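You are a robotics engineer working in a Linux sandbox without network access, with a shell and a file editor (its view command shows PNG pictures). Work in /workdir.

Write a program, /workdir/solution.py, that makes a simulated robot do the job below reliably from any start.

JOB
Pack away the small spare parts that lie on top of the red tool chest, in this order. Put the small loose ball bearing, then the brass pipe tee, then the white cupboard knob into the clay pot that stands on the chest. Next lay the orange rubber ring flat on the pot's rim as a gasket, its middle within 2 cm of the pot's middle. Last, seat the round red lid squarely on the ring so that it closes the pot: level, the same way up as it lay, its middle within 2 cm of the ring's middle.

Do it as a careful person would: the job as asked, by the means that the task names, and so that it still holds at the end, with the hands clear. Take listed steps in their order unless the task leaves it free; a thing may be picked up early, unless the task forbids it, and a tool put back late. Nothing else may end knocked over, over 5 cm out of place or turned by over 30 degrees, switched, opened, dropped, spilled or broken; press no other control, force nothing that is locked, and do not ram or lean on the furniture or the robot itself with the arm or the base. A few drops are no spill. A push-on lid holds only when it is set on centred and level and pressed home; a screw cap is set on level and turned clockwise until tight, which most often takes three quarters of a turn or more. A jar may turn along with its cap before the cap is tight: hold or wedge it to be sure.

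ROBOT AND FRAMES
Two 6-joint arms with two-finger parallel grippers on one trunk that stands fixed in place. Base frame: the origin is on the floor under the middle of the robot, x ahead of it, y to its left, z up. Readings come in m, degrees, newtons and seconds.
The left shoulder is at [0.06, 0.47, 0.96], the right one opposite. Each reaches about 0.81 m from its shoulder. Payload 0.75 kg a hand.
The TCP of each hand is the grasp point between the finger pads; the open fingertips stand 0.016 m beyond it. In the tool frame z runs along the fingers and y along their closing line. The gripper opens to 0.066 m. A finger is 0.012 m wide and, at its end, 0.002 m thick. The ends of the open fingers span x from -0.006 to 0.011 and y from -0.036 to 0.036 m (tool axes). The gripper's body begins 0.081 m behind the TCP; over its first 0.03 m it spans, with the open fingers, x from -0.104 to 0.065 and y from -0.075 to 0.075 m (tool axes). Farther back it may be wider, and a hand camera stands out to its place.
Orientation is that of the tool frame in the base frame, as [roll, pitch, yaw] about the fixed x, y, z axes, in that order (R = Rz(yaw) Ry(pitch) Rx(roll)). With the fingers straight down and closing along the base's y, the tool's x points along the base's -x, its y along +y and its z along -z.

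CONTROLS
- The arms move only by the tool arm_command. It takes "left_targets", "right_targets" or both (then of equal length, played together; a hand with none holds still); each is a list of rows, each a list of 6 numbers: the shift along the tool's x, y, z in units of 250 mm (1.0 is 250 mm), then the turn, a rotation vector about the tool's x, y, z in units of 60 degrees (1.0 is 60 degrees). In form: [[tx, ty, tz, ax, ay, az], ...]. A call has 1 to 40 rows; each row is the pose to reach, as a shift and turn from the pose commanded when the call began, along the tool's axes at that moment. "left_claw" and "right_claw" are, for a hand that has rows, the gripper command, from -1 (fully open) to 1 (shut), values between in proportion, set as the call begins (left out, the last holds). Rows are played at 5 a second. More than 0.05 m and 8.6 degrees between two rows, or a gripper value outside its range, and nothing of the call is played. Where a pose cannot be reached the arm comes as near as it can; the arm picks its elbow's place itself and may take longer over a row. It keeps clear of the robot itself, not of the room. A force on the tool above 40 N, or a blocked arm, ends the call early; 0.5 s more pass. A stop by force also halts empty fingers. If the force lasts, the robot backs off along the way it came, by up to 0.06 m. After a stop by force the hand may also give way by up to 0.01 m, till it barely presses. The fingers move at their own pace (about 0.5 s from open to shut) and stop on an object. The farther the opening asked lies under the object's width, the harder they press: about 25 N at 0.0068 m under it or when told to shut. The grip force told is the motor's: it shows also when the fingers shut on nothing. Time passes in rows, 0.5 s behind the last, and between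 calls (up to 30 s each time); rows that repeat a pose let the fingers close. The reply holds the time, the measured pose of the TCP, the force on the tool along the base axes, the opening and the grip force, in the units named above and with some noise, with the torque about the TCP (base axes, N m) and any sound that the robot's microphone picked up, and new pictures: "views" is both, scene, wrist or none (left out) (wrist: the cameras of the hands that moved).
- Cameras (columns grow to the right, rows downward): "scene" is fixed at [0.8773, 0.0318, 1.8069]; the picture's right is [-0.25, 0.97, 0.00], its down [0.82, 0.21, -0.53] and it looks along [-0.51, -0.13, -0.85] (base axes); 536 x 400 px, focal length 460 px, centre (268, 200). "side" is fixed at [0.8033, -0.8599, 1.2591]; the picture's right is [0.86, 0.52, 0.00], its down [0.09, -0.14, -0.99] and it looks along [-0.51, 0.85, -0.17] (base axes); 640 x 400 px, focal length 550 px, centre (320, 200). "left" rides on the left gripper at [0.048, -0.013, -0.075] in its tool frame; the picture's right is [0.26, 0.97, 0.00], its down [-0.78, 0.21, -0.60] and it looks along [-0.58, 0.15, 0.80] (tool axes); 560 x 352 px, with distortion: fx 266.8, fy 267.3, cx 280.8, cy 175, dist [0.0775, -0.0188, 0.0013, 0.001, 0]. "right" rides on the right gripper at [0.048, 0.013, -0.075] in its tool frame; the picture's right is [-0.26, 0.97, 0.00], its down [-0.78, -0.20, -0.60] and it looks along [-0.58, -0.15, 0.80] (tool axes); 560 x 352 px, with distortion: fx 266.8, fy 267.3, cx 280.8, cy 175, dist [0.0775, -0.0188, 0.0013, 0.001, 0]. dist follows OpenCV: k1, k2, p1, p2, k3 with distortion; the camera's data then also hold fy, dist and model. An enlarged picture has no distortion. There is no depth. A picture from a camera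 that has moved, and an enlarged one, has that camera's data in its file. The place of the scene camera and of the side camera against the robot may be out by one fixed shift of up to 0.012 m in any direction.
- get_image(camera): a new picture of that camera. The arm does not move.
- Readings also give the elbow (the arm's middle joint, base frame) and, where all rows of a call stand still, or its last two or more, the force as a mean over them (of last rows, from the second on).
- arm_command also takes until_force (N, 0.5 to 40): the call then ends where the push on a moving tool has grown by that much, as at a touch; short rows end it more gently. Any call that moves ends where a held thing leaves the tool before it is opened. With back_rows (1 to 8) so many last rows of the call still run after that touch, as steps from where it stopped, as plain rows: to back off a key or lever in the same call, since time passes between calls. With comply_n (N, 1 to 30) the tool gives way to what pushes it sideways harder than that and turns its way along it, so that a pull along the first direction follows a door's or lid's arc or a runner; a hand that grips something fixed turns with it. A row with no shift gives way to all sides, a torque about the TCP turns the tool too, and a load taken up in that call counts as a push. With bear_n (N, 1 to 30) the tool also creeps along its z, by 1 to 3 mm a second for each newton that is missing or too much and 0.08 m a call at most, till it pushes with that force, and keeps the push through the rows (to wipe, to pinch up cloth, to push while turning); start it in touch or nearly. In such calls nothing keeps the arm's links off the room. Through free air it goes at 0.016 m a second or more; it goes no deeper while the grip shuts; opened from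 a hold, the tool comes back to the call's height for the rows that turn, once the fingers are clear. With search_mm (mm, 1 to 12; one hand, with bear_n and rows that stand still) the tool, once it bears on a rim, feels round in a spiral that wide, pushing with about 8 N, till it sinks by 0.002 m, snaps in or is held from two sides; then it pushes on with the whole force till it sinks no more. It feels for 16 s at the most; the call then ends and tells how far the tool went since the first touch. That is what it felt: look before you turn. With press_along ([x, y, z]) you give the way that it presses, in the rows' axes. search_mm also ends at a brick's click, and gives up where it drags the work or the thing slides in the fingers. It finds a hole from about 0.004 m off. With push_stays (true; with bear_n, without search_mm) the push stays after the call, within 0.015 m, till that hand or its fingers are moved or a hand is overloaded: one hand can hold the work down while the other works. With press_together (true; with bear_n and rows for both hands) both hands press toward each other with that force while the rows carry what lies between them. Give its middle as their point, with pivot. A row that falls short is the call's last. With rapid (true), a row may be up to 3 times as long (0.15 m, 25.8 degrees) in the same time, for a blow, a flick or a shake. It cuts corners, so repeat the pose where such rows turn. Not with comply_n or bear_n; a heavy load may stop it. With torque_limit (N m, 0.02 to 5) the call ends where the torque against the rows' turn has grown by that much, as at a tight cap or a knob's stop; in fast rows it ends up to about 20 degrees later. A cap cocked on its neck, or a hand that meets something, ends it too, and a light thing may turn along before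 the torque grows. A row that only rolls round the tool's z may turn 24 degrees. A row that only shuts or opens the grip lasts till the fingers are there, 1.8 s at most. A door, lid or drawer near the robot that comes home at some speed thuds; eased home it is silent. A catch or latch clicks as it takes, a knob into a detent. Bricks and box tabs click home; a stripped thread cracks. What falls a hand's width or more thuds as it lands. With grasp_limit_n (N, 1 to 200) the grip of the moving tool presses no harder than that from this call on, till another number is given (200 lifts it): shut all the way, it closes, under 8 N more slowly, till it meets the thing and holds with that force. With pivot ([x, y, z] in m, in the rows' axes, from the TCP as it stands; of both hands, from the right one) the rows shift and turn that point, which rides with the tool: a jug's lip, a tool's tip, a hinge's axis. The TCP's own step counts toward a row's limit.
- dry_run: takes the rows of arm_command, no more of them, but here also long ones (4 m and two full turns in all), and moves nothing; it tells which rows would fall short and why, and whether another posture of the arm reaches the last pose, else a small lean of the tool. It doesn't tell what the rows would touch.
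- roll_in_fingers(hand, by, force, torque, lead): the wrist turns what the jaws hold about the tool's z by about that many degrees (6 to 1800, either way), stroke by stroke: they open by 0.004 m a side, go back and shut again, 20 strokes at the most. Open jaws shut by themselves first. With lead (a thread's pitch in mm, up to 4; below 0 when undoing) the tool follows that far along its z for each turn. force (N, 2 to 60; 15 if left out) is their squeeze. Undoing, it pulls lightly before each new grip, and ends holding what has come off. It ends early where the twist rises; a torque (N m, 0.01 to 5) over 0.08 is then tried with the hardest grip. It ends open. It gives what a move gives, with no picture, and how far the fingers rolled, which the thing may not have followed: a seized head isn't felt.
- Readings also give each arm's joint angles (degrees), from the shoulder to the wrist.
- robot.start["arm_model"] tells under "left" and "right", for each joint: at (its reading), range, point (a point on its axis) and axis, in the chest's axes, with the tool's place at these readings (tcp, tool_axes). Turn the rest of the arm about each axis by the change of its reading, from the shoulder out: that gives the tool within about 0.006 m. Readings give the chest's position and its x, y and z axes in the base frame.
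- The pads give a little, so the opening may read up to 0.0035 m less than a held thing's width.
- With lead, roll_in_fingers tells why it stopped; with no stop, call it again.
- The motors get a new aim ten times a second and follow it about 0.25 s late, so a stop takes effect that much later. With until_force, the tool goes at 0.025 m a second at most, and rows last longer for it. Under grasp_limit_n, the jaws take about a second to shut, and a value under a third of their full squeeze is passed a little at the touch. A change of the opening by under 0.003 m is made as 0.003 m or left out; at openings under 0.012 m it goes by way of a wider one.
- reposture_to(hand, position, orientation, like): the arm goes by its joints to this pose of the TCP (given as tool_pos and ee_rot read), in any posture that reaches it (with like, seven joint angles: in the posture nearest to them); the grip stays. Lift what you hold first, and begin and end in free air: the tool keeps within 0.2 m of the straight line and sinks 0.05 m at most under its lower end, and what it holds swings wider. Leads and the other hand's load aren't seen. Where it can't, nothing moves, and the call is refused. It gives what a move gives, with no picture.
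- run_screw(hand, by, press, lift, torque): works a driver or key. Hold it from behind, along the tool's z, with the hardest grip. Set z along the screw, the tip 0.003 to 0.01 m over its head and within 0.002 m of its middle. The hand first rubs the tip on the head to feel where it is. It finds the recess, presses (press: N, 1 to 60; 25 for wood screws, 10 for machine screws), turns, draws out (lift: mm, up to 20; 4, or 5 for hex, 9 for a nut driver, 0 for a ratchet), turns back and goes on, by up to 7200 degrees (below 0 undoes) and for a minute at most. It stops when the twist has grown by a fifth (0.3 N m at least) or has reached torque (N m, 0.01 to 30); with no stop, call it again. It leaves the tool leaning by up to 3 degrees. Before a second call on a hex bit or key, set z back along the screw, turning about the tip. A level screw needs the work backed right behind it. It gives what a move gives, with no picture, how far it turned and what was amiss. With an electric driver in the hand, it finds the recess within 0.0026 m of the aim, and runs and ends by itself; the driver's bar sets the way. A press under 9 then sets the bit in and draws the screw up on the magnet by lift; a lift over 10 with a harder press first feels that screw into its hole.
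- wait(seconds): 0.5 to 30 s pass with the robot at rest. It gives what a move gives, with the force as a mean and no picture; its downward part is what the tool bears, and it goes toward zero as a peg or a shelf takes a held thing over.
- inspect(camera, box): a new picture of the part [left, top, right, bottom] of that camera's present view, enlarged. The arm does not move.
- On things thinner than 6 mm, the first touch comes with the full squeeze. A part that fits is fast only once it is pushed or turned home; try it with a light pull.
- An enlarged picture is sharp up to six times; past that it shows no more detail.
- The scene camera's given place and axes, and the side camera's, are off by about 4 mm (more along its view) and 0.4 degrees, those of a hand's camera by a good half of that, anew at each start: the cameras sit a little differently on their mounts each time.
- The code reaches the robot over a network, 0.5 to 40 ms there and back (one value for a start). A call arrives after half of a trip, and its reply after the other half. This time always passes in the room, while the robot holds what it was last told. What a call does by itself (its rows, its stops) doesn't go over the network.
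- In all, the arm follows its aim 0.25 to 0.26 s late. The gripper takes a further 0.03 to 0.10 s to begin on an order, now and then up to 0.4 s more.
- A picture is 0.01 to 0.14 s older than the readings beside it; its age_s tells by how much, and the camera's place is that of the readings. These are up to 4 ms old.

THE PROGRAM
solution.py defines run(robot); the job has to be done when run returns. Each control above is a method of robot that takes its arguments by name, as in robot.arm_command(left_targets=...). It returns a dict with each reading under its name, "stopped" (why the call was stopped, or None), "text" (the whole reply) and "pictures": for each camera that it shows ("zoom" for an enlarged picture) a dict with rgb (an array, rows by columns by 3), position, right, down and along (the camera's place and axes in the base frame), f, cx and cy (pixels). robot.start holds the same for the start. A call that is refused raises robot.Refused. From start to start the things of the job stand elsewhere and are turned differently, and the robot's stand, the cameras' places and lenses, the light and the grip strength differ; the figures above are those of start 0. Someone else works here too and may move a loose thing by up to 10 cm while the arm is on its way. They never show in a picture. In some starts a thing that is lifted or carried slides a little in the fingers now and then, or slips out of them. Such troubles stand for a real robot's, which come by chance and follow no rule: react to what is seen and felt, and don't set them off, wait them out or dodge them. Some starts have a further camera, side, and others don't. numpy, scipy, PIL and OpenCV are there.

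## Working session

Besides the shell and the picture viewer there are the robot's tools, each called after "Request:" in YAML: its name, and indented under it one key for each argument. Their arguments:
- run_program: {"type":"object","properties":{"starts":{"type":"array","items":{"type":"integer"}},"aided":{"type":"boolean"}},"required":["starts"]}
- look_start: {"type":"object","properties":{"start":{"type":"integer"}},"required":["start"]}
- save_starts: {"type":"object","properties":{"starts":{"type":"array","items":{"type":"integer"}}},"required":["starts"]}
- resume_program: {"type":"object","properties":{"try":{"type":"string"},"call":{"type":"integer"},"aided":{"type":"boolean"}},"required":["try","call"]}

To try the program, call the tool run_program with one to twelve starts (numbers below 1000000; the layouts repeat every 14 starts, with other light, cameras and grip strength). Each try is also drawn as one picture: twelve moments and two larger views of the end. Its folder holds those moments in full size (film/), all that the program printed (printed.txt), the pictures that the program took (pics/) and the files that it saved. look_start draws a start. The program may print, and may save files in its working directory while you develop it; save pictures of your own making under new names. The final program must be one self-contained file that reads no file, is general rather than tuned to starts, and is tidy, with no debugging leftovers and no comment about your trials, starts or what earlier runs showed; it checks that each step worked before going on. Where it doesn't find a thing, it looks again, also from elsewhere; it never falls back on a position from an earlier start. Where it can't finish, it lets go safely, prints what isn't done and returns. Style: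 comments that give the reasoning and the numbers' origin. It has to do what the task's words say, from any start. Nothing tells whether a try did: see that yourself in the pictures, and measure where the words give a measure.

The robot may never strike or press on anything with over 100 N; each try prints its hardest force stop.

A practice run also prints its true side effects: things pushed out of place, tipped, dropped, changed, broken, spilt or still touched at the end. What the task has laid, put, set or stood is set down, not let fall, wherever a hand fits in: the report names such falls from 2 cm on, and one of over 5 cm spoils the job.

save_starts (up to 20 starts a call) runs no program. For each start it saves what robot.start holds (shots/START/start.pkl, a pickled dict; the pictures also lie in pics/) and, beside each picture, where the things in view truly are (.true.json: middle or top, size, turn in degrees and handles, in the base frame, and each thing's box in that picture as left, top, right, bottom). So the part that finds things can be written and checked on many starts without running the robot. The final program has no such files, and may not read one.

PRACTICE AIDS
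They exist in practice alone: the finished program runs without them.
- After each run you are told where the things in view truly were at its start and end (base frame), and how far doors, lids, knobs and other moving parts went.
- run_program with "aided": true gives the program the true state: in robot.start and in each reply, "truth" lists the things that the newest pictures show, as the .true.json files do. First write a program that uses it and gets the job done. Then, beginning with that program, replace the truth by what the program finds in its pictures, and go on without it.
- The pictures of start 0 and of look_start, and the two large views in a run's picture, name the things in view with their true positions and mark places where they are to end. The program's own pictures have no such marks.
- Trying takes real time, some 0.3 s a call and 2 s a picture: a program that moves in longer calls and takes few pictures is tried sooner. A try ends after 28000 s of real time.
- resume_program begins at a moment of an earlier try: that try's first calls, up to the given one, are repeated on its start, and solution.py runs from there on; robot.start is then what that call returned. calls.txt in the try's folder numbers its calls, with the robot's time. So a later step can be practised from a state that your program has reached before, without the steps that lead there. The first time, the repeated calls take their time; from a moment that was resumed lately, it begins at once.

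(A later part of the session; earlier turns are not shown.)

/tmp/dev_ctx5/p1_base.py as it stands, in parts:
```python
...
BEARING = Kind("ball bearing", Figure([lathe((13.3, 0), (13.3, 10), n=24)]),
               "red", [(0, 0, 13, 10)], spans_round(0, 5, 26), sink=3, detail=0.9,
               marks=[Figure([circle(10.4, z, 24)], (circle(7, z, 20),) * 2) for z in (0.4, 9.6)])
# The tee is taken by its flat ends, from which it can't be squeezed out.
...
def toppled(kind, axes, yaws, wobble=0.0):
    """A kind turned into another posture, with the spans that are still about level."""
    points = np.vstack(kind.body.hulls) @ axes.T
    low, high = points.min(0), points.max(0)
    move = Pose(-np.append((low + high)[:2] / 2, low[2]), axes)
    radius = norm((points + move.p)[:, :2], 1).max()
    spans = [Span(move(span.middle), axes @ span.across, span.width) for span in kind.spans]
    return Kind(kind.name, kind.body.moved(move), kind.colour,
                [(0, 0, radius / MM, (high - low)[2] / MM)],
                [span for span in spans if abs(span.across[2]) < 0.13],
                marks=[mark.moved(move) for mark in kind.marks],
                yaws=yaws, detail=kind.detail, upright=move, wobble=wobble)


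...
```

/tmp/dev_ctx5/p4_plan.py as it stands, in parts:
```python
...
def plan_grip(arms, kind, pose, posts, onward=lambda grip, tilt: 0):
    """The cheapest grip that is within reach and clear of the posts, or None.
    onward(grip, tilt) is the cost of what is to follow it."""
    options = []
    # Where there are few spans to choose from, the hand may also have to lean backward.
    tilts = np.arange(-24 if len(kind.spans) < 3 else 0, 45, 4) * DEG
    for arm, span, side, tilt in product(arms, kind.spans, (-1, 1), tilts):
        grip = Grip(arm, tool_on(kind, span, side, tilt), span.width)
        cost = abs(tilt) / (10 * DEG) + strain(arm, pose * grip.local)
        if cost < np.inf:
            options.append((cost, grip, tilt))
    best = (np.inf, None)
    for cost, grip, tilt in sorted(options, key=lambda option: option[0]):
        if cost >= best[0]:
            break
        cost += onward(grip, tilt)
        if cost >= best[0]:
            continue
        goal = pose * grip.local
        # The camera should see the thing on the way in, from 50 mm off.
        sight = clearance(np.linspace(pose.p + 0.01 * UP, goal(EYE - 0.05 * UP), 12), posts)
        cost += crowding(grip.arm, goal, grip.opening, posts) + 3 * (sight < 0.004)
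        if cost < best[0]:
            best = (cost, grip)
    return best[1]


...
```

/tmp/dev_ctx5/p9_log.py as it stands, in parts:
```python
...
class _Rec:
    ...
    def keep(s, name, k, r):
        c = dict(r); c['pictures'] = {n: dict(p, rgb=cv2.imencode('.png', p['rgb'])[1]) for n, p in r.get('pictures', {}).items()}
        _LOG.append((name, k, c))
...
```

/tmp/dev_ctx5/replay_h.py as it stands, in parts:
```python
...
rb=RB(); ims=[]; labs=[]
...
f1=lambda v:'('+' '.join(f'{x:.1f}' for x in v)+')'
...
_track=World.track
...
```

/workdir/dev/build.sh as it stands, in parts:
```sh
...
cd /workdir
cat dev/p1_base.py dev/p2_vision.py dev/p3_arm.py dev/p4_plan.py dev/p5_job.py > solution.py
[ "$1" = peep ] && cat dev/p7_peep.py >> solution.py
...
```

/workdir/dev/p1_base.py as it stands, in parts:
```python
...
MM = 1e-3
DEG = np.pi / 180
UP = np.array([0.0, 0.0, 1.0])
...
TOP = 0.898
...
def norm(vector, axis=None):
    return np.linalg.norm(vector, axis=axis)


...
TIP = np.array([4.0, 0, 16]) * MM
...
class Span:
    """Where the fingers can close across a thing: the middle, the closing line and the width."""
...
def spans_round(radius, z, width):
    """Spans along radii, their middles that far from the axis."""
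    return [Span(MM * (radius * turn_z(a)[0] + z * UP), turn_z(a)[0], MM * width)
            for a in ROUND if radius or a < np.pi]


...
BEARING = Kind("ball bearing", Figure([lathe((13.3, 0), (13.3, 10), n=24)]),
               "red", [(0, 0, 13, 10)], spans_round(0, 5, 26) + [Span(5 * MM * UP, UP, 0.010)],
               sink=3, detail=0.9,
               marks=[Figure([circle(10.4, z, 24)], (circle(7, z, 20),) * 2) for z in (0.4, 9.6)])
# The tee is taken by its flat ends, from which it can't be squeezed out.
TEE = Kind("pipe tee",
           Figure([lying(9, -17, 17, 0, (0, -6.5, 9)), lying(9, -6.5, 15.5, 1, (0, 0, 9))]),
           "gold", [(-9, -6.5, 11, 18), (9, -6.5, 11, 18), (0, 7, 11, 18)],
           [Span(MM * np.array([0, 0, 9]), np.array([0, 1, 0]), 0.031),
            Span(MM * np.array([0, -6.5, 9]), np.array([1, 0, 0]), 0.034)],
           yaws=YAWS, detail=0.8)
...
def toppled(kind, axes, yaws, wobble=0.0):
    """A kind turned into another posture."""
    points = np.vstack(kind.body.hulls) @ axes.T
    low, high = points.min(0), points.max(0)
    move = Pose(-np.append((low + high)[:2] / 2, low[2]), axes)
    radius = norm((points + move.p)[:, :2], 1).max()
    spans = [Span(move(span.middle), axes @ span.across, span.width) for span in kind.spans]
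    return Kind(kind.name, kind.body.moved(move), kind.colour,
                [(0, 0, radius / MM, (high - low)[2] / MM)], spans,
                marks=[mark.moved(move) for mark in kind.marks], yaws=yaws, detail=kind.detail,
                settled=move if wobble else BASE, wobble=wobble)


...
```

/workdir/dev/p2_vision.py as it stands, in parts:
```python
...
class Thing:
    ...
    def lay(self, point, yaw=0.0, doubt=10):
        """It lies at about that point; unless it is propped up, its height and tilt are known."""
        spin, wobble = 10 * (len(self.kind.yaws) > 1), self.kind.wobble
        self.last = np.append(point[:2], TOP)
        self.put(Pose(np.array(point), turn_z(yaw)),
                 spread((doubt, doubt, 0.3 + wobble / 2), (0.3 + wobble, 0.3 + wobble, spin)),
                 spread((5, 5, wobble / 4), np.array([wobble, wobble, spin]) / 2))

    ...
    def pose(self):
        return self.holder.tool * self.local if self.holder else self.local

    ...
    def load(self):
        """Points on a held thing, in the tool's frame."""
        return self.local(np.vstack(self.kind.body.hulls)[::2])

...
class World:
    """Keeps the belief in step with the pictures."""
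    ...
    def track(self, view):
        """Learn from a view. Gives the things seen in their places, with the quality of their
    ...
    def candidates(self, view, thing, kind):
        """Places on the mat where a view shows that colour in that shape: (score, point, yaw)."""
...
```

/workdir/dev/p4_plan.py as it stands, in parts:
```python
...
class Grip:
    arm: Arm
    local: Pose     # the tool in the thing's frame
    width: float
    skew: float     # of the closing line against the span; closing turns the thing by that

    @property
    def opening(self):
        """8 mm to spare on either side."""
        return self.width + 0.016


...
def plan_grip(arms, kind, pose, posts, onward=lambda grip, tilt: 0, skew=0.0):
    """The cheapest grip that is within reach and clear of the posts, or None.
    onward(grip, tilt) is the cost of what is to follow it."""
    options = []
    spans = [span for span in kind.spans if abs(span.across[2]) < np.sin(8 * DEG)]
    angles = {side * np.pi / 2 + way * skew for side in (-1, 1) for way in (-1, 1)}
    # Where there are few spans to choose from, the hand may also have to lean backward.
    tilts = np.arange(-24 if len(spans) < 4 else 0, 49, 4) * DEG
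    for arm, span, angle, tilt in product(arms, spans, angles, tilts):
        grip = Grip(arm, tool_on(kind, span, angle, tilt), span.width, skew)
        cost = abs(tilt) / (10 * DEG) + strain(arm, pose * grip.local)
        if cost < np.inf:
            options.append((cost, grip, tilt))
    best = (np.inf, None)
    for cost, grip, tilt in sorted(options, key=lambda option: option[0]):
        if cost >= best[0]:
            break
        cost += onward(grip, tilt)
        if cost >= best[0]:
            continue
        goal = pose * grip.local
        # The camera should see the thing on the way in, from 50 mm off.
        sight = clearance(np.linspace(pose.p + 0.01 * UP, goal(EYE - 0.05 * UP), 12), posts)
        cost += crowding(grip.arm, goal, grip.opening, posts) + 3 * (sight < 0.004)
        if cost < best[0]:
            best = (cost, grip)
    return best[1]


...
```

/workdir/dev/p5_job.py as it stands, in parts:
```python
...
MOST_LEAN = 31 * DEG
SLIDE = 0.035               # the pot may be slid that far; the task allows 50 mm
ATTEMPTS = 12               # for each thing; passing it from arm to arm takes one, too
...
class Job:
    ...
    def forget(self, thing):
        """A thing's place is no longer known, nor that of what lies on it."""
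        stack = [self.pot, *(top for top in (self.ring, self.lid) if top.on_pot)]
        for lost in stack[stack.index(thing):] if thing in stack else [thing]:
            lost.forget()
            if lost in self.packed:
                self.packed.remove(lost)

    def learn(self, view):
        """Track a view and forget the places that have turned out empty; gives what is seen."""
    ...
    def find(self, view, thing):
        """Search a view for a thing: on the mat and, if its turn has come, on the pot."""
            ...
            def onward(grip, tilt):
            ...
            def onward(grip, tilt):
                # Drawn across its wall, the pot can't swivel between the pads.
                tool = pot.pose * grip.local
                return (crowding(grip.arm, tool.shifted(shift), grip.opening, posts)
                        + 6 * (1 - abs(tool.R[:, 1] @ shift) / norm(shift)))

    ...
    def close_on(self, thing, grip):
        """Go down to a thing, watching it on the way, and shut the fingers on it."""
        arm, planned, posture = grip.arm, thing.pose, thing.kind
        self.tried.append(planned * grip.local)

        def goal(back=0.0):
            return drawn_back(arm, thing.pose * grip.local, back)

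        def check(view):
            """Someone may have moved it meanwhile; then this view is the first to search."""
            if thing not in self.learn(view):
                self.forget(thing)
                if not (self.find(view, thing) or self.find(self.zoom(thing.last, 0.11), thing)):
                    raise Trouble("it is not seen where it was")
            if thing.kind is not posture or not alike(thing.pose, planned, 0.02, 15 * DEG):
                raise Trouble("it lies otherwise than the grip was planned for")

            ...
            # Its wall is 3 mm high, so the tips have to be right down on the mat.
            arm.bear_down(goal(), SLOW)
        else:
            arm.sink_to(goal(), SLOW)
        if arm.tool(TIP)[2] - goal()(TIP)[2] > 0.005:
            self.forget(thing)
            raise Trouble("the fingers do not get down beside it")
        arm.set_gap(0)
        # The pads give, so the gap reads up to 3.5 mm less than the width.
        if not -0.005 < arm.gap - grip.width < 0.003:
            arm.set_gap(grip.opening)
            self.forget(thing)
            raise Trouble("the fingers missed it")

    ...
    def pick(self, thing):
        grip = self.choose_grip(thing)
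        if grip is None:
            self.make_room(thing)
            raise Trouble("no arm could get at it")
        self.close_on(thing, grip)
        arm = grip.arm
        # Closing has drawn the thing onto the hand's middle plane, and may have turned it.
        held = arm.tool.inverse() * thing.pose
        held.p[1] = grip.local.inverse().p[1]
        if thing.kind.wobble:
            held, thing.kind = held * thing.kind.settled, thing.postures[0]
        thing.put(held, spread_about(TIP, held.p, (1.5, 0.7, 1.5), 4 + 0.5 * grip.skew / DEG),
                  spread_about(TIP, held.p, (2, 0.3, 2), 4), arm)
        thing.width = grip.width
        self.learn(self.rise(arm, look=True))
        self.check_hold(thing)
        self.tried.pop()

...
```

View /tmp/a73.png

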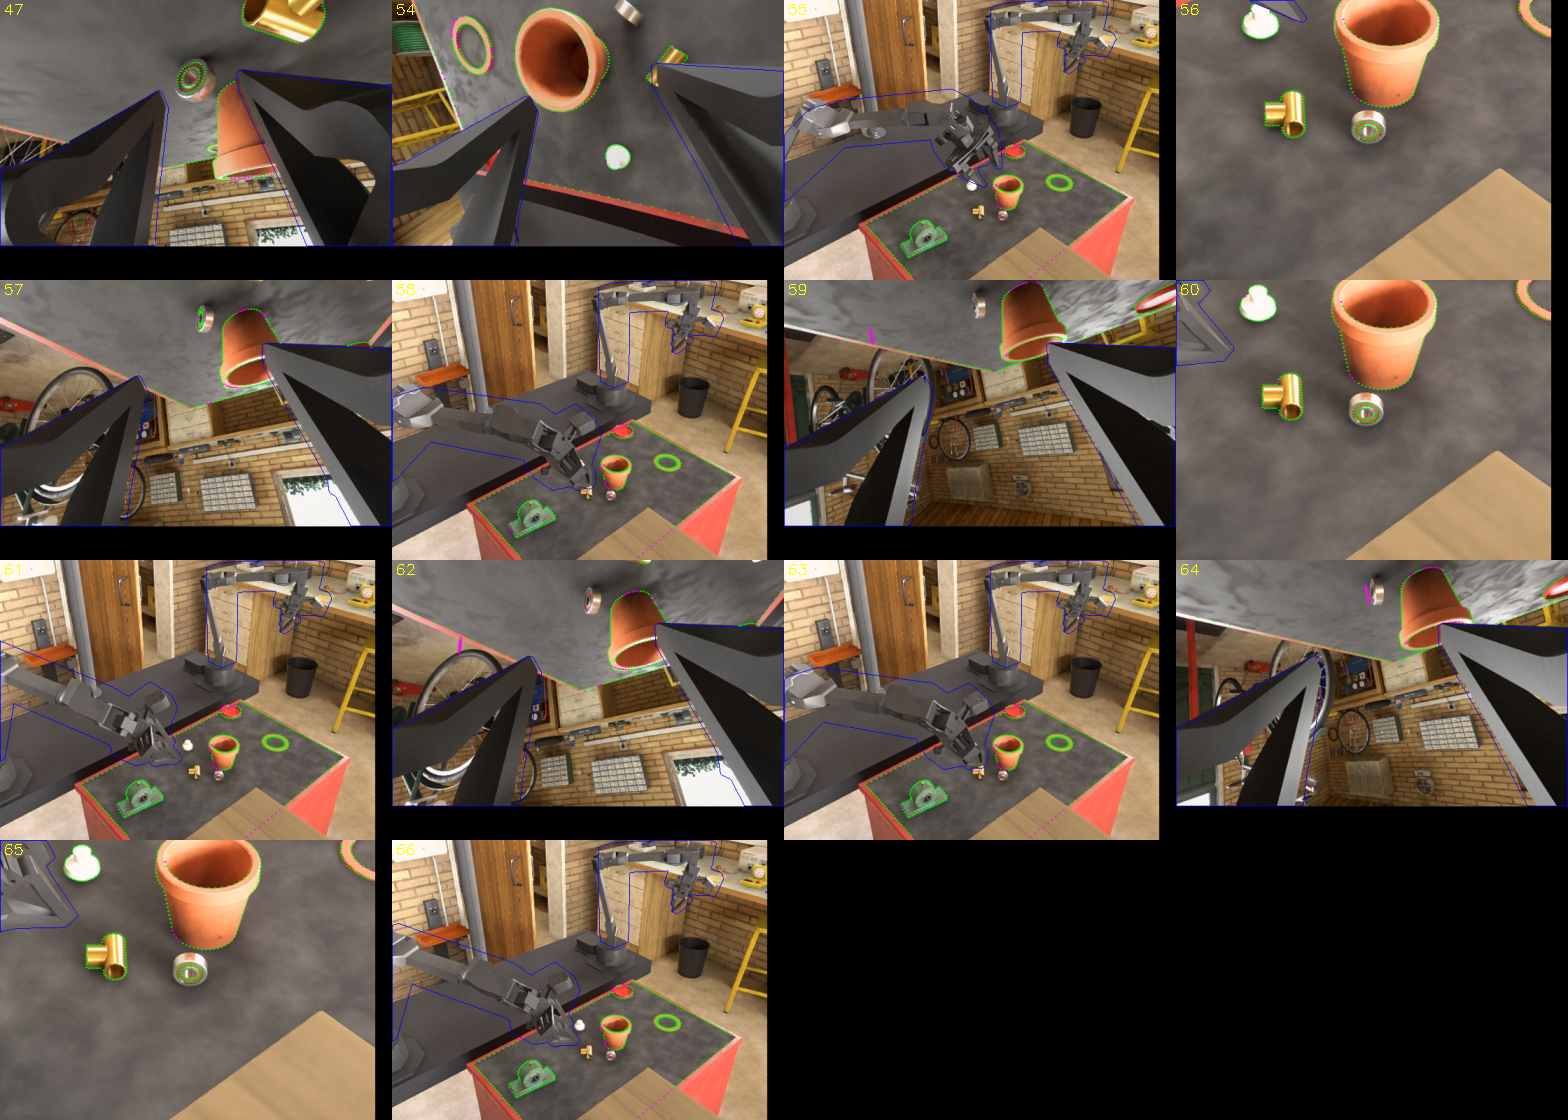

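```bash
cd /workdir; cat > /tmp/hook.py <<'E'
_tp=World.try_places
def tp(self,view,thing,places):
    r=_tp(self,view,thing,places)
    if lo<=rb.i<=hi: print('FIND',rb.i,view.source.name,thing.kind.name,r and (thing.postures.index(thing.kind),f1(thing.pose.p*1e3),round(np.degrees(np.arctan2(thing.pose.R[1,0],thing.pose.R[0,0])))))
    return r
World.try_places=tp
E
python3 dev/replay_h.py 017_start79 72 100 2>&1 | cut -c1-150 | grep -v miss\ \( | awk '{k=$1} !(k in s) || /FIND|tee:/ {print} {s[k]=1}' | head -70
```

```text
ball bearing: test drop at 57 -13
pipe tee: it lies otherwise than the grip was planned for
pipe tee: test drop at 60 17
72 right 3 rows tip (469.2 58.2 118.4) tilt 35 gap 46.0 F [-20.2, -25.3, -9.8] pot(55.7 16.3) 
73 right 36 rows tip (467.8 56.5 112.7) tilt 34 gap 65.9 F [12.2, 17.2, 8.1] pot(54.2 14.7) stopped in row 5 (right hand): the force on the tool passe
74 right 40 rows tip (443.6 17.0 123.6) tilt 28 gap 65.9 F [22.2, 27.0, 8.8] pot(30.0 -24.8) 
75 right 26 rows tip (424.1 -3.9 125.5) tilt 24 gap 65.9 F [18.2, 23.7, 9.2] pot(10.6 -45.8) 
  76 view scene blk+0.98 pot+1.00 ring+1.00 lid+0.92 
FIND 76 scene pipe tee False
  77 view scene pot+0.99 ring+0.98 
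FIND 77 scene pipe tee (1, '(442.9 96.9 898.0)', 153)
78 right 40 rows tip (271.9 -614.0 183.2) tilt 13 gap 65.9 F [12.5, -8.2, 6.9] blk(-111.8 -449.2) 
79 right 6 rows tip (243.2 -619.8 184.9) tilt 15 gap 65.9 F [10.6, -8.8, 5.8] blk(-140.4 -455.0) 
80 left 29 rows tip (445.4 109.6 123.2) tilt 8 gap 65.5 F [-20.4, 16.9, -8.9] None(2.6 12.7) 
81 left 6 rows tip (444.3 99.3 52.9) tilt 8 gap 65.5 F [-13.5, 10.9, -3.1] None(2.0 3.7) 
FIND 81 left pipe tee False
  82 view scene pot+0.99 tee+0.69 knob+1.00 ring+0.97 
FIND 82 scene pipe tee (1, '(443.0 96.1 898.0)', 156)
83 left 6 rows tip (444.1 99.8 34.7) tilt 8 gap 49.5 F [1.2, -0.8, 5.8] None(1.0 3.7) 
FIND 83 left pipe tee False
  84 view scene pot+1.00 tee+0.77 knob+1.00 ring+1.00 
FIND 84 scene pipe tee (0, '(446.5 103.1 898.0)', -30)
pipe tee: it lies otherwise than the grip was planned for
85 left 4 rows tip (444.7 100.0 47.4) tilt 8 gap 49.5 F [-1.5, 0.3, -7.4] tee(-1.7 -3.1) 
86 left 6 rows tip (445.3 100.5 120.3) tilt 8 gap 49.5 F [-21.7, 18.5, -12.1] tee(-1.2 -2.6) 
  87 view scene blk+0.98 pot+1.00 ring+1.00 
88 left 40 rows tip (451.2 120.5 116.3) tilt 12 gap 65.5 F [25.2, -19.2, 8.6] tee(4.8 17.4) 
89 left 8 rows tip (451.9 122.8 115.5) tilt 12 gap 65.5 F [26.0, -19.5, 8.8] tee(5.4 19.7) 
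FIND 89 left pipe tee False
  90 view scene pot+1.00 tee+0.67 knob+1.00 ring+1.00 lid+1.00 
FIND 90 scene pipe tee (2, '(449.6 91.9 898.0)', 147)
pipe tee: it lies otherwise than the grip was planned for
  91 view scene blk+0.98 pot+1.00 ring+1.00 lid+0.89 
92 left 5 rows tip (434.0 116.1 120.1) tilt 4 gap 65.5 F [24.1, -21.0, 8.5] None(-15.6 24.2) 
FIND 92 left pipe tee False
  93 view scene pot+0.99 tee+0.65 knob+1.00 ring+1.00 lid?0.88 
FIND 93 scene pipe tee (1, '(443.1 96.9 898.0)', 153)
pipe tee: it lies otherwise than the grip was planned for
  94 view scene blk+0.98 pot+1.00 ring+1.00 
95 left 40 rows tip (444.0 117.4 120.4) tilt 8 gap 65.5 F [11.7, -8.9, 0.9] None(0.9 20.5) 
96 left 8 rows tip (444.9 116.7 120.4) tilt 8 gap 65.5 F [-1.9, 0.5, -6.7] None(1.8 19.8) 
97 left 6 rows tip (444.1 103.1 50.9) tilt 8 gap 65.5 F [6.1, -4.2, 5.4] None(2.0 7.5) 
FIND 97 left pipe tee False
  98 view scene pot+1.00 tee+0.70 knob+1.00 ring+1.00 
FIND 98 scene pipe tee (1, '(443.1 96.2 898.0)', 157)
99 left 6 rows tip (444.1 98.4 36.6) tilt 8 gap 49.5 F [2.2, -0.5, 6.3] None(1.1 2.2) 
FIND 99 left pipe tee False
  100 view scene pot+0.97 tee+0.72 knob+1.00 ring+0.97 
FIND 100 scene pipe tee (0, '(446.3 103.0 898.0)', -29)
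pipe tee: it lies otherwise than the grip was planned for
```

View /tmp/a.png

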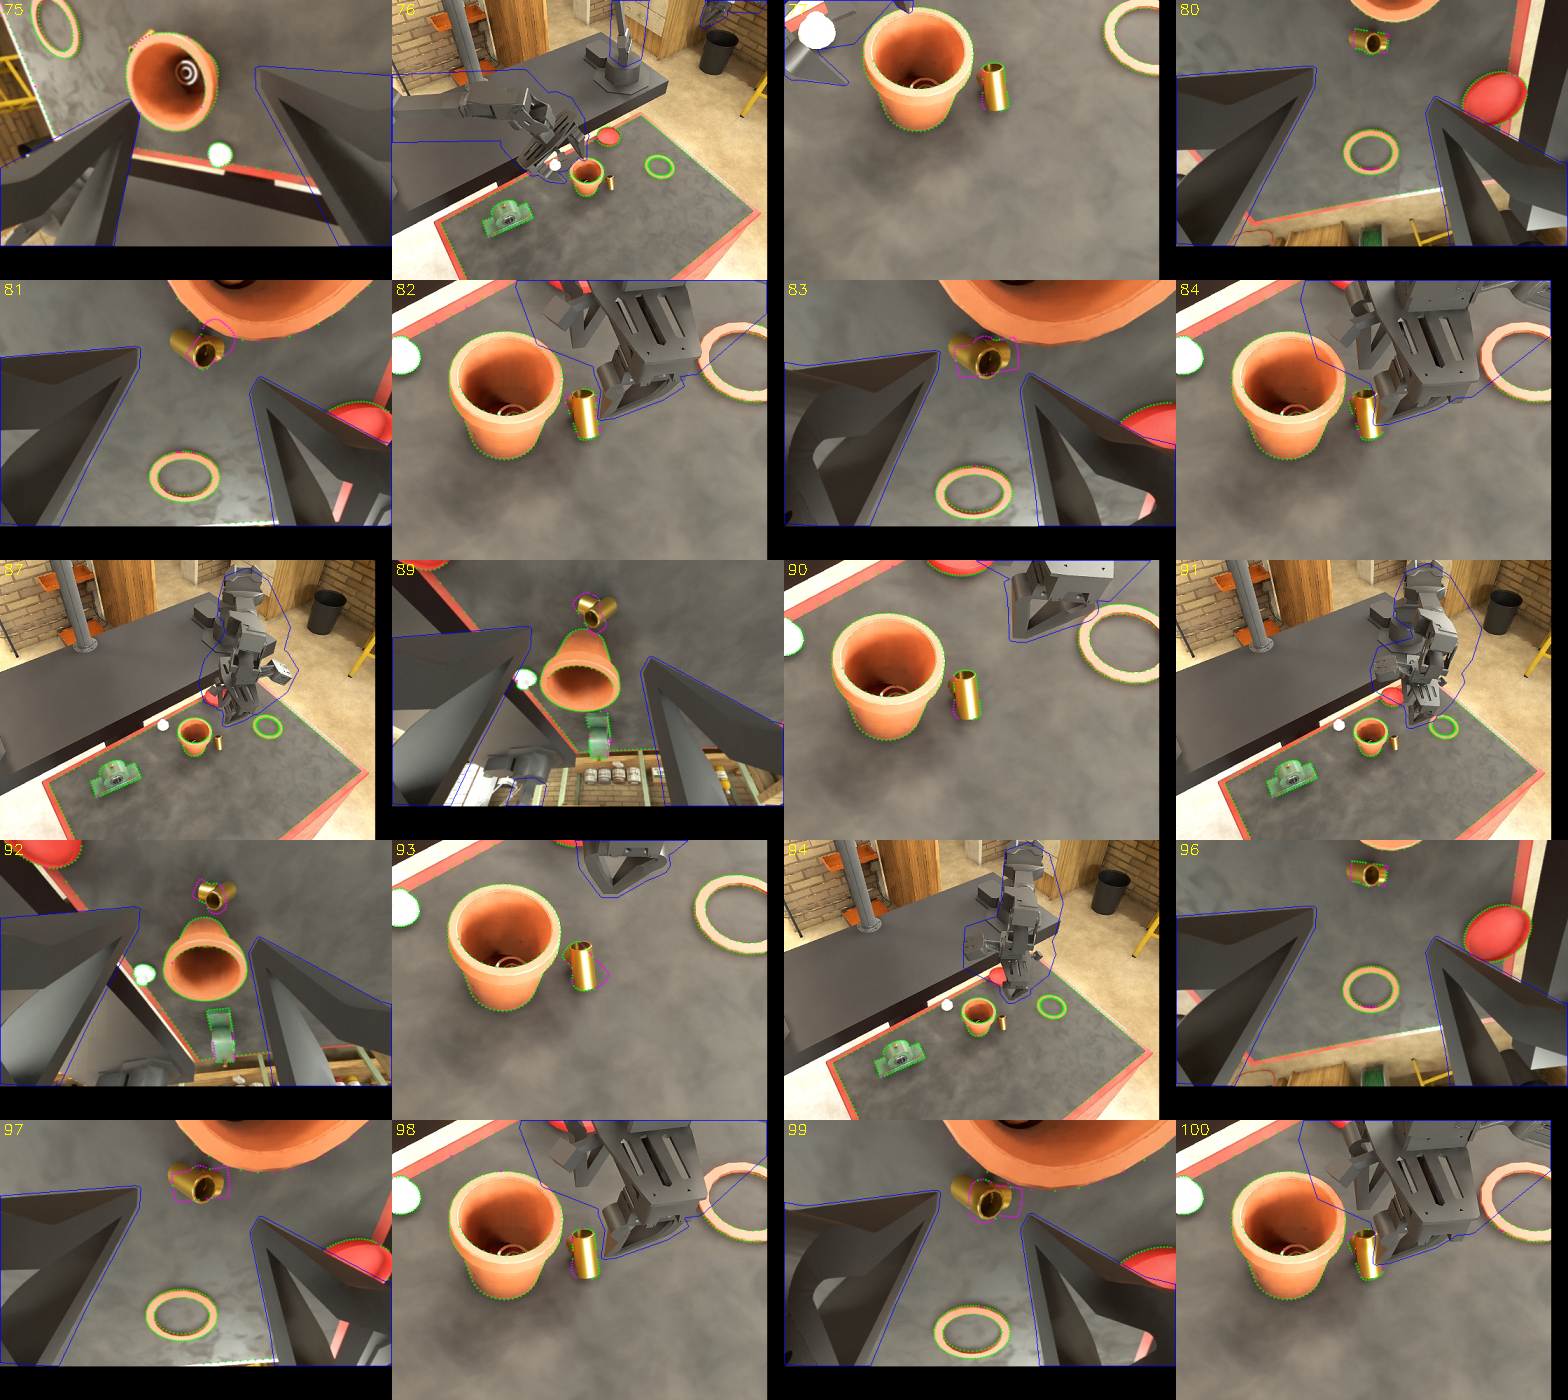

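```bash
cd /workdir; cat > /tmp/hook.py <<'E'
_fd=World.find
def fd(self,view,thing):
    if lo<=rb.i<=hi and thing.postures[0] is TEE and rb.i in (77,81,89,90,92):
        for n,k in enumerate(thing.postures):
            print('CAND',rb.i,n,[(round(s,2),f1(p[:2]*1e3),round(y/DEG)) for s,p,y in self.candidates(view,thing,k)])
        b=self.belief; keep=(b.mean,b.cov,thing.kind,thing.rest,thing.last); out=[]
        for y in range(0,360,30):
            b.mean,b.cov=keep[0].copy(),keep[1].copy(); thing.kind=thing.postures[3]; thing.lay(np.array([.443,.096,TOP]),y*DEG); q=_track(self,view)[0].get(thing,0); out.append(f'{y}:{q:.2f}')
        print('CAND true',*out)
        b.mean,b.cov,thing.kind,thing.rest,thing.last=keep
    return _fd(self,view,thing)
World.find=fd
E
python3 dev/replay_h.py 017_start79 77 92 -q 2>&1 | grep CAND
```

```text
CAND 77 0 [(0.72, '(439.6 92.4)', 150), (0.66, '(445.7 103.4)', 330), (0.62, '(445.0 98.9)', 225), (0.57, '(438.9 95.2)', 30)]
CAND 77 1 [(0.89, '(443.1 96.1)', 150), (0.74, '(443.3 95.2)', 0), (0.5, '(440.7 95.1)', 60)]
CAND 77 2 [(0.82, '(448.4 91.2)', 150), (0.7, '(449.5 94.0)', 0), (0.52, '(442.3 99.6)', 60)]
CAND 77 3 [(0.83, '(444.7 94.8)', 75), (0.8, '(447.4 92.1)', 240), (0.59, '(439.7 92.1)', 135), (0.57, '(442.6 96.5)', 15)]
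CAND true 0:0.00 30:0.00 60:0.56 90:0.00 120:0.00 150:0.00 180:0.00 210:0.00 240:0.59 270:0.58 300:0.00 330:0.00
CAND 81 0 [(0.69, '(443.8 99.9)', 345), (0.69, '(443.0 89.8)', 150), (0.65, '(445.3 91.1)', 270), (0.62, '(440.3 98.7)', 90)]
CAND 81 1 [(0.78, '(441.5 94.3)', 165), (0.67, '(441.2 95.9)', 0), (0.64, '(440.1 91.8)', 60)]
CAND 81 2 [(0.74, '(444.5 91.9)', 135), (0.63, '(441.7 95.8)', 0), (0.53, '(436.7 89.7)', 60)]
CAND 81 3 [(0.74, '(446.1 91.7)', 240), (0.65, '(442.9 95.9)', 60), (0.64, '(435.5 92.9)', 315), (0.62, '(440.5 91.1)', 150)]
CAND true 0:0.00 30:0.00 60:0.00 90:0.00 120:0.00 150:0.00 180:0.00 210:0.00 240:0.57 270:0.00 300:0.00 330:0.00
CAND 89 0 [(0.86, '(439.9 90.9)', 45), (0.82, '(442.6 89.4)', 285), (0.8, '(439.3 88.7)', 150), (0.58, '(448.1 83.1)', 210)]
CAND 89 1 [(0.83, '(440.8 94.5)', 165), (0.75, '(443.7 94.4)', 0), (0.68, '(436.1 88.7)', 105)]
CAND 89 2 [(0.71, '(445.3 94.1)', 30), (0.69, '(438.0 95.3)', 105), (0.63, '(442.1 97.0)', 165)]
CAND 89 3 [(0.77, '(447.0 95.2)', 270), (0.71, '(437.2 95.5)', 30), (0.66, '(436.7 96.4)', 195), (0.63, '(448.8 89.4)', 105)]
CAND true 0:0.00 30:0.00 60:0.00 90:0.00 120:0.00 150:0.00 180:0.00 210:0.00 240:0.00 270:0.00 300:0.00 330:0.00
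CAND 90 0 [(0.72, '(439.6 92.3)', 150), (0.65, '(446.1 102.7)', 330), (0.62, '(445.2 99.2)', 225), (0.57, '(439.4 94.6)', 30)]
CAND 90 1 [(0.88, '(443.0 96.0)', 150), (0.74, '(443.2 95.1)', 0), (0.51, '(440.7 95.0)', 60)]
CAND 90 2 [(0.82, '(449.0 91.2)', 150), (0.7, '(450.2 93.9)', 0), (0.52, '(442.5 99.9)', 60)]
CAND 90 3 [(0.84, '(444.9 95.2)', 75), (0.8, '(447.3 92.1)', 240), (0.58, '(440.0 91.6)', 135), (0.57, '(443.0 96.0)', 15)]
CAND true 0:0.00 30:0.57 60:0.65 90:0.00 120:0.00 150:0.00 180:0.00 210:0.59 240:0.64 270:0.64 300:0.00 330:0.00
CAND 92 0 [(0.82, '(441.1 89.4)', 165), (0.81, '(440.3 92.1)', 45), (0.76, '(444.1 90.1)', 285), (0.57, '(434.3 91.9)', 105)]
CAND 92 1 [(0.85, '(441.8 94.7)', 165), (0.76, '(442.3 93.7)', 0), (0.61, '(439.8 91.6)', 105)]
CAND 92 2 [(0.71, '(441.5 99.3)', 165), (0.71, '(444.1 94.7)', 15), (0.62, '(437.0 97.1)', 105)]
CAND 92 3 [(0.81, '(442.0 93.4)', 255), (0.69, '(437.5 96.1)', 45), (0.64, '(437.2 97.8)', 195), (0.63, '(446.1 96.3)', 135)]
CAND true 0:0.00 30:0.00 60:0.00 90:0.00 120:0.00 150:0.00 180:0.00 210:0.00 240:0.00 270:0.00 300:0.00 330:0.00
```

```bash
cd /workdir; python3 - <<'E'
import pickle,cv2,numpy as np
L=pickle.load(open('runs/017_start79/log.pkl','rb'))
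out=[]
for i,c,r in ((77,(300,125),60),(80,(276,60),45),(81,(285,95),60),(89,(293,72),45),(92,(305,78),45)):
    p=list(L[i][2]['pictures'].values())[0]; im=cv2.imdecode(p['rgb'],1)[...,::-1]
    out.append(cv2.resize(im[c[1]-r:c[1]+r,c[0]-r:c[0]+r],(360,360),interpolation=cv2.INTER_CUBIC))
cv2.imwrite('/tmp/b.png',np.hstack(out))
print([t for t in L[77][2]['truth'] if 'tee' in t['name']], [t for t in L[0][2]['truth'] if 'tee' in t['name']])
E
```

```text
[{'name': 'pipe tee', 'centre': [0.448, 0.096, 0.914], 'size': [0.034, 0.031, 0.018], 'yaw': -19.0, 'tilt': 90, 'foot_top_z': [0.891, 0.936]}] [{'name': 'pipe tee', 'centre': [0.498, -0.098, 0.907], 'size': [0.034, 0.031, 0.018], 'yaw': 153.0, 'tilt': 0, 'foot_top_z': [0.898, 0.916]}]
```

View /tmp/b.png

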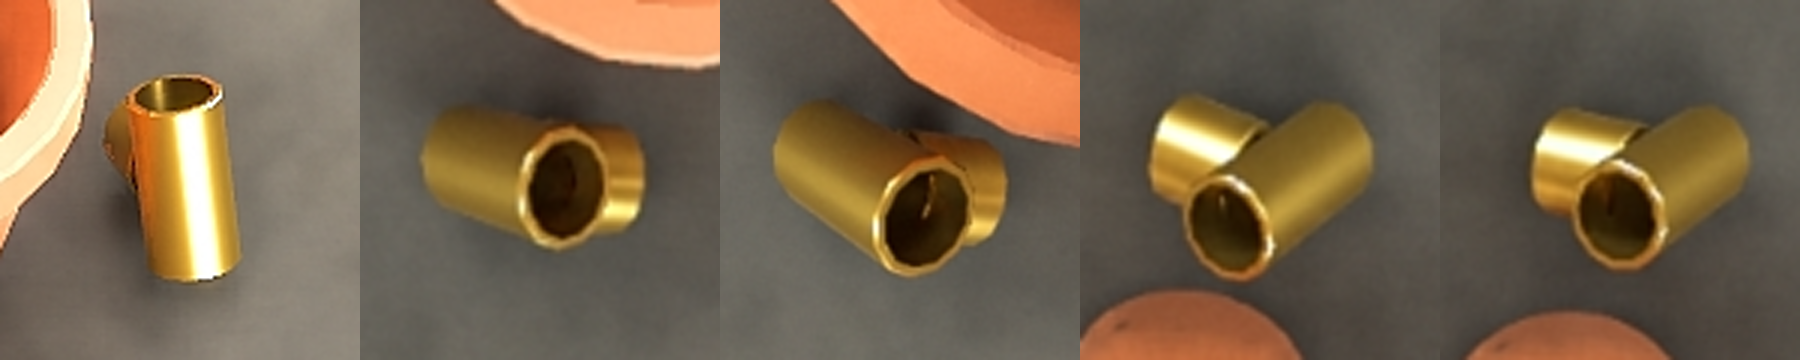

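```bash
cd /workdir; python3 - <<'E'
import sys; sys.path.insert(0,'dev'); from sub import sub
sub('p1_base.py',
'''"red", [(0, 0, 13, 10)], spans_round(0, 5, 26) + [Span(5 * MM * UP, UP, 0.010)],
               sink=3, detail=0.9,
''','''"red", [(0, 0, 13, 10)], spans_round(0, 5, 26), sink=3, detail=0.9,
''',
'''    """A kind turned into another posture."""''','''    """A kind turned into another posture, with the spans that are still about level."""''',
'''                [(0, 0, radius / MM, (high - low)[2] / MM)], spans,
''','''                [(0, 0, radius / MM, (high - low)[2] / MM)],
                [span for span in spans if abs(span.across[2]) < 0.13],
''')
sub('p4_plan.py',
'''    skew: float     # of the closing line against the span; closing turns the thing by that
''','''    rough: bool     # closing may turn the thing, so that any side of it comes to the fingers
''',
'''    spans = [span for span in kind.spans if abs(span.across[2]) < np.sin(8 * DEG)]
''','',
'len(spans) < 4','len(kind.spans) < 4','product(arms, spans,','product(arms, kind.spans,',
'span.width, skew)','span.width, skew > 0)',
'''    onward(grip, tilt) is the cost of what is to follow it."""''',
'''    onward(grip, tilt) is the cost of what is to follow it; skew turns it off the spans."""''')
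sub('p5_job.py',
'SLIDE = 0.035               # the pot may be slid that far; the task allows 50 mm',
'SLIDE = 0.03                # of the pot, which may go 10 mm more; the task allows 50 mm',
'''        self.tried.append(planned * grip.local)
''','''        # A part may lean in a way that no posture fits. After two failures in one place it is
        # taken where it seems to be; a miss at least lays it flat.
        blind = (thing not in (self.pot, self.ring, self.lid)
                 and sum(norm(old(TIP) - planned.p) < 0.04 for old in self.tried) >= 2)
        grip.rough |= blind
        self.tried.append(planned * grip.local)
''',
'''            if thing not in self.learn(view):
                self.forget(thing)
                if not (self.find(view, thing)''','''            if blind:
                self.world.track(view)
                return
            if thing not in self.learn(view):
                self.forget(thing)
                if not (self.find(view, thing)''',
'''        # The pads give, so the gap reads up to 3.5 mm less than the width.
        if not -0.005 < arm.gap - grip.width < 0.003:
''','''        # The pads give, so the gap reads up to 3.5 mm less than the width. No part is thinner
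        # than 10 mm or longer than 40 mm.
        least, most = (0.006, 0.04) if grip.rough else (grip.width - 0.005, grip.width + 0.003)
        if not least < arm.gap < most:
''',
'4 + 0.5 * grip.skew / DEG','20 if grip.rough else 4',
'''        thing.width = grip.width
''','''        thing.width = arm.gap + 0.001 if grip.rough else grip.width
''')
E
dev/build.sh peep; sed -n '/def close_on/,/def check_hold/p' dev/p5_job.py
```

```text
    def close_on(self, thing, grip):
        """Go down to a thing, watching it on the way, and shut the fingers on it."""
        arm, planned, posture = grip.arm, thing.pose, thing.kind
        # A part may lean in a way that no posture fits. After two failures in one place it is
        # taken where it seems to be; a miss at least lays it flat.
        blind = (thing not in (self.pot, self.ring, self.lid)
                 and sum(norm(old(TIP) - planned.p) < 0.04 for old in self.tried) >= 2)
        grip.rough |= blind
        self.tried.append(planned * grip.local)

        def goal(back=0.0):
            return drawn_back(arm, thing.pose * grip.local, back)

        def check(view):
            """Someone may have moved it meanwhile; then this view is the first to search."""
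            if blind:
                self.world.track(view)
                return
            if thing not in self.learn(view):
                self.forget(thing)
                if not (self.find(view, thing) or self.find(self.zoom(thing.last, 0.11), thing)):
                    raise Trouble("it is not seen where it was")
            if thing.kind is not posture or not alike(thing.pose, planned, 0.02, 15 * DEG):
                raise Trouble("it lies otherwise than the grip was planned for")

        check(self.travel(arm, hover(arm, goal()), FULL_GAP, look=True))
        if arm.tool(TIP)[2] > goal(0.06)(TIP)[2]:
            check(arm.line(goal(0.05), BRISK, look=True))
        check(arm.line(goal(0.028), SLOW, gap=grip.opening, look=True))
        arm.arrive(goal(0.012), SLOW)
        if thing.kind is RING and not thing.on_pot:
            # Its wall is 3 mm high, so the tips have to be right down on the mat.
            arm.bear_down(goal(), SLOW)
        else:
            arm.sink_to(goal(), SLOW)
        if arm.tool(TIP)[2] - goal()(TIP)[2] > 0.005:
            self.forget(thing)
            raise Trouble("the fingers do not get down beside it")
        arm.set_gap(0)
        # The pads give, so the gap reads up to 3.5 mm less than the width. No part is thinner
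        # than 10 mm or longer than 40 mm.
        least, most = (0.006, 0.04) if grip.rough else (grip.width - 0.005, grip.width + 0.003)
        if not least < arm.gap < most:
            arm.set_gap(grip.opening)
            self.forget(thing)
            raise Trouble("the fingers missed it")

    def make_room(self, thing):
        """Look closely at a thing that no hand gets at; from afar its posture may have been
        mistaken. If the bare pot is what is in the way, slide that aside."""
        self.forget(thing)
        if not self.find(self.peer(thing.last), thing) or self.choose_grip(thing):
            return
        slide = None if self.ring.on_pot else self.choose_slide(thing)
        if slide is None:
            return
        grip, shift = slide
        arm = grip.arm
        self.close_on(self.pot, grip)
        try:
            arm.line(arm.tool.shifted(shift), SLOW, touching=True)
        finally:
            arm.set_gap(grip.opening)
        self.pot.lay(self.pot.pose.p + shift)
        self.expect(self.pot, [self.rise(arm, look=True)])

    def pick(self, thing):
        grip = self.choose_grip(thing)
        if grip is None:
            self.make_room(thing)
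            raise Trouble("no arm could get at it")
        self.close_on(thing, grip)
        arm = grip.arm
        # Closing has drawn the thing onto the hand's middle plane, and may have turned it.
        held = arm.tool.inverse() * thing.pose
        held.p[1] = grip.local.inverse().p[1]
        if thing.kind.wobble:
            held, thing.kind = held * thing.kind.settled, thing.postures[0]
        thing.put(held, spread_about(TIP, held.p, (1.5, 0.7, 1.5), 20 if grip.rough else 4),
                  spread_about(TIP, held.p, (2, 0.3, 2), 4), arm)
        thing.width = arm.gap + 0.001 if grip.rough else grip.width
        self.learn(self.rise(arm, look=True))
        self.check_hold(thing)
        self.tried.pop()

    def check_hold(self, thing):
```

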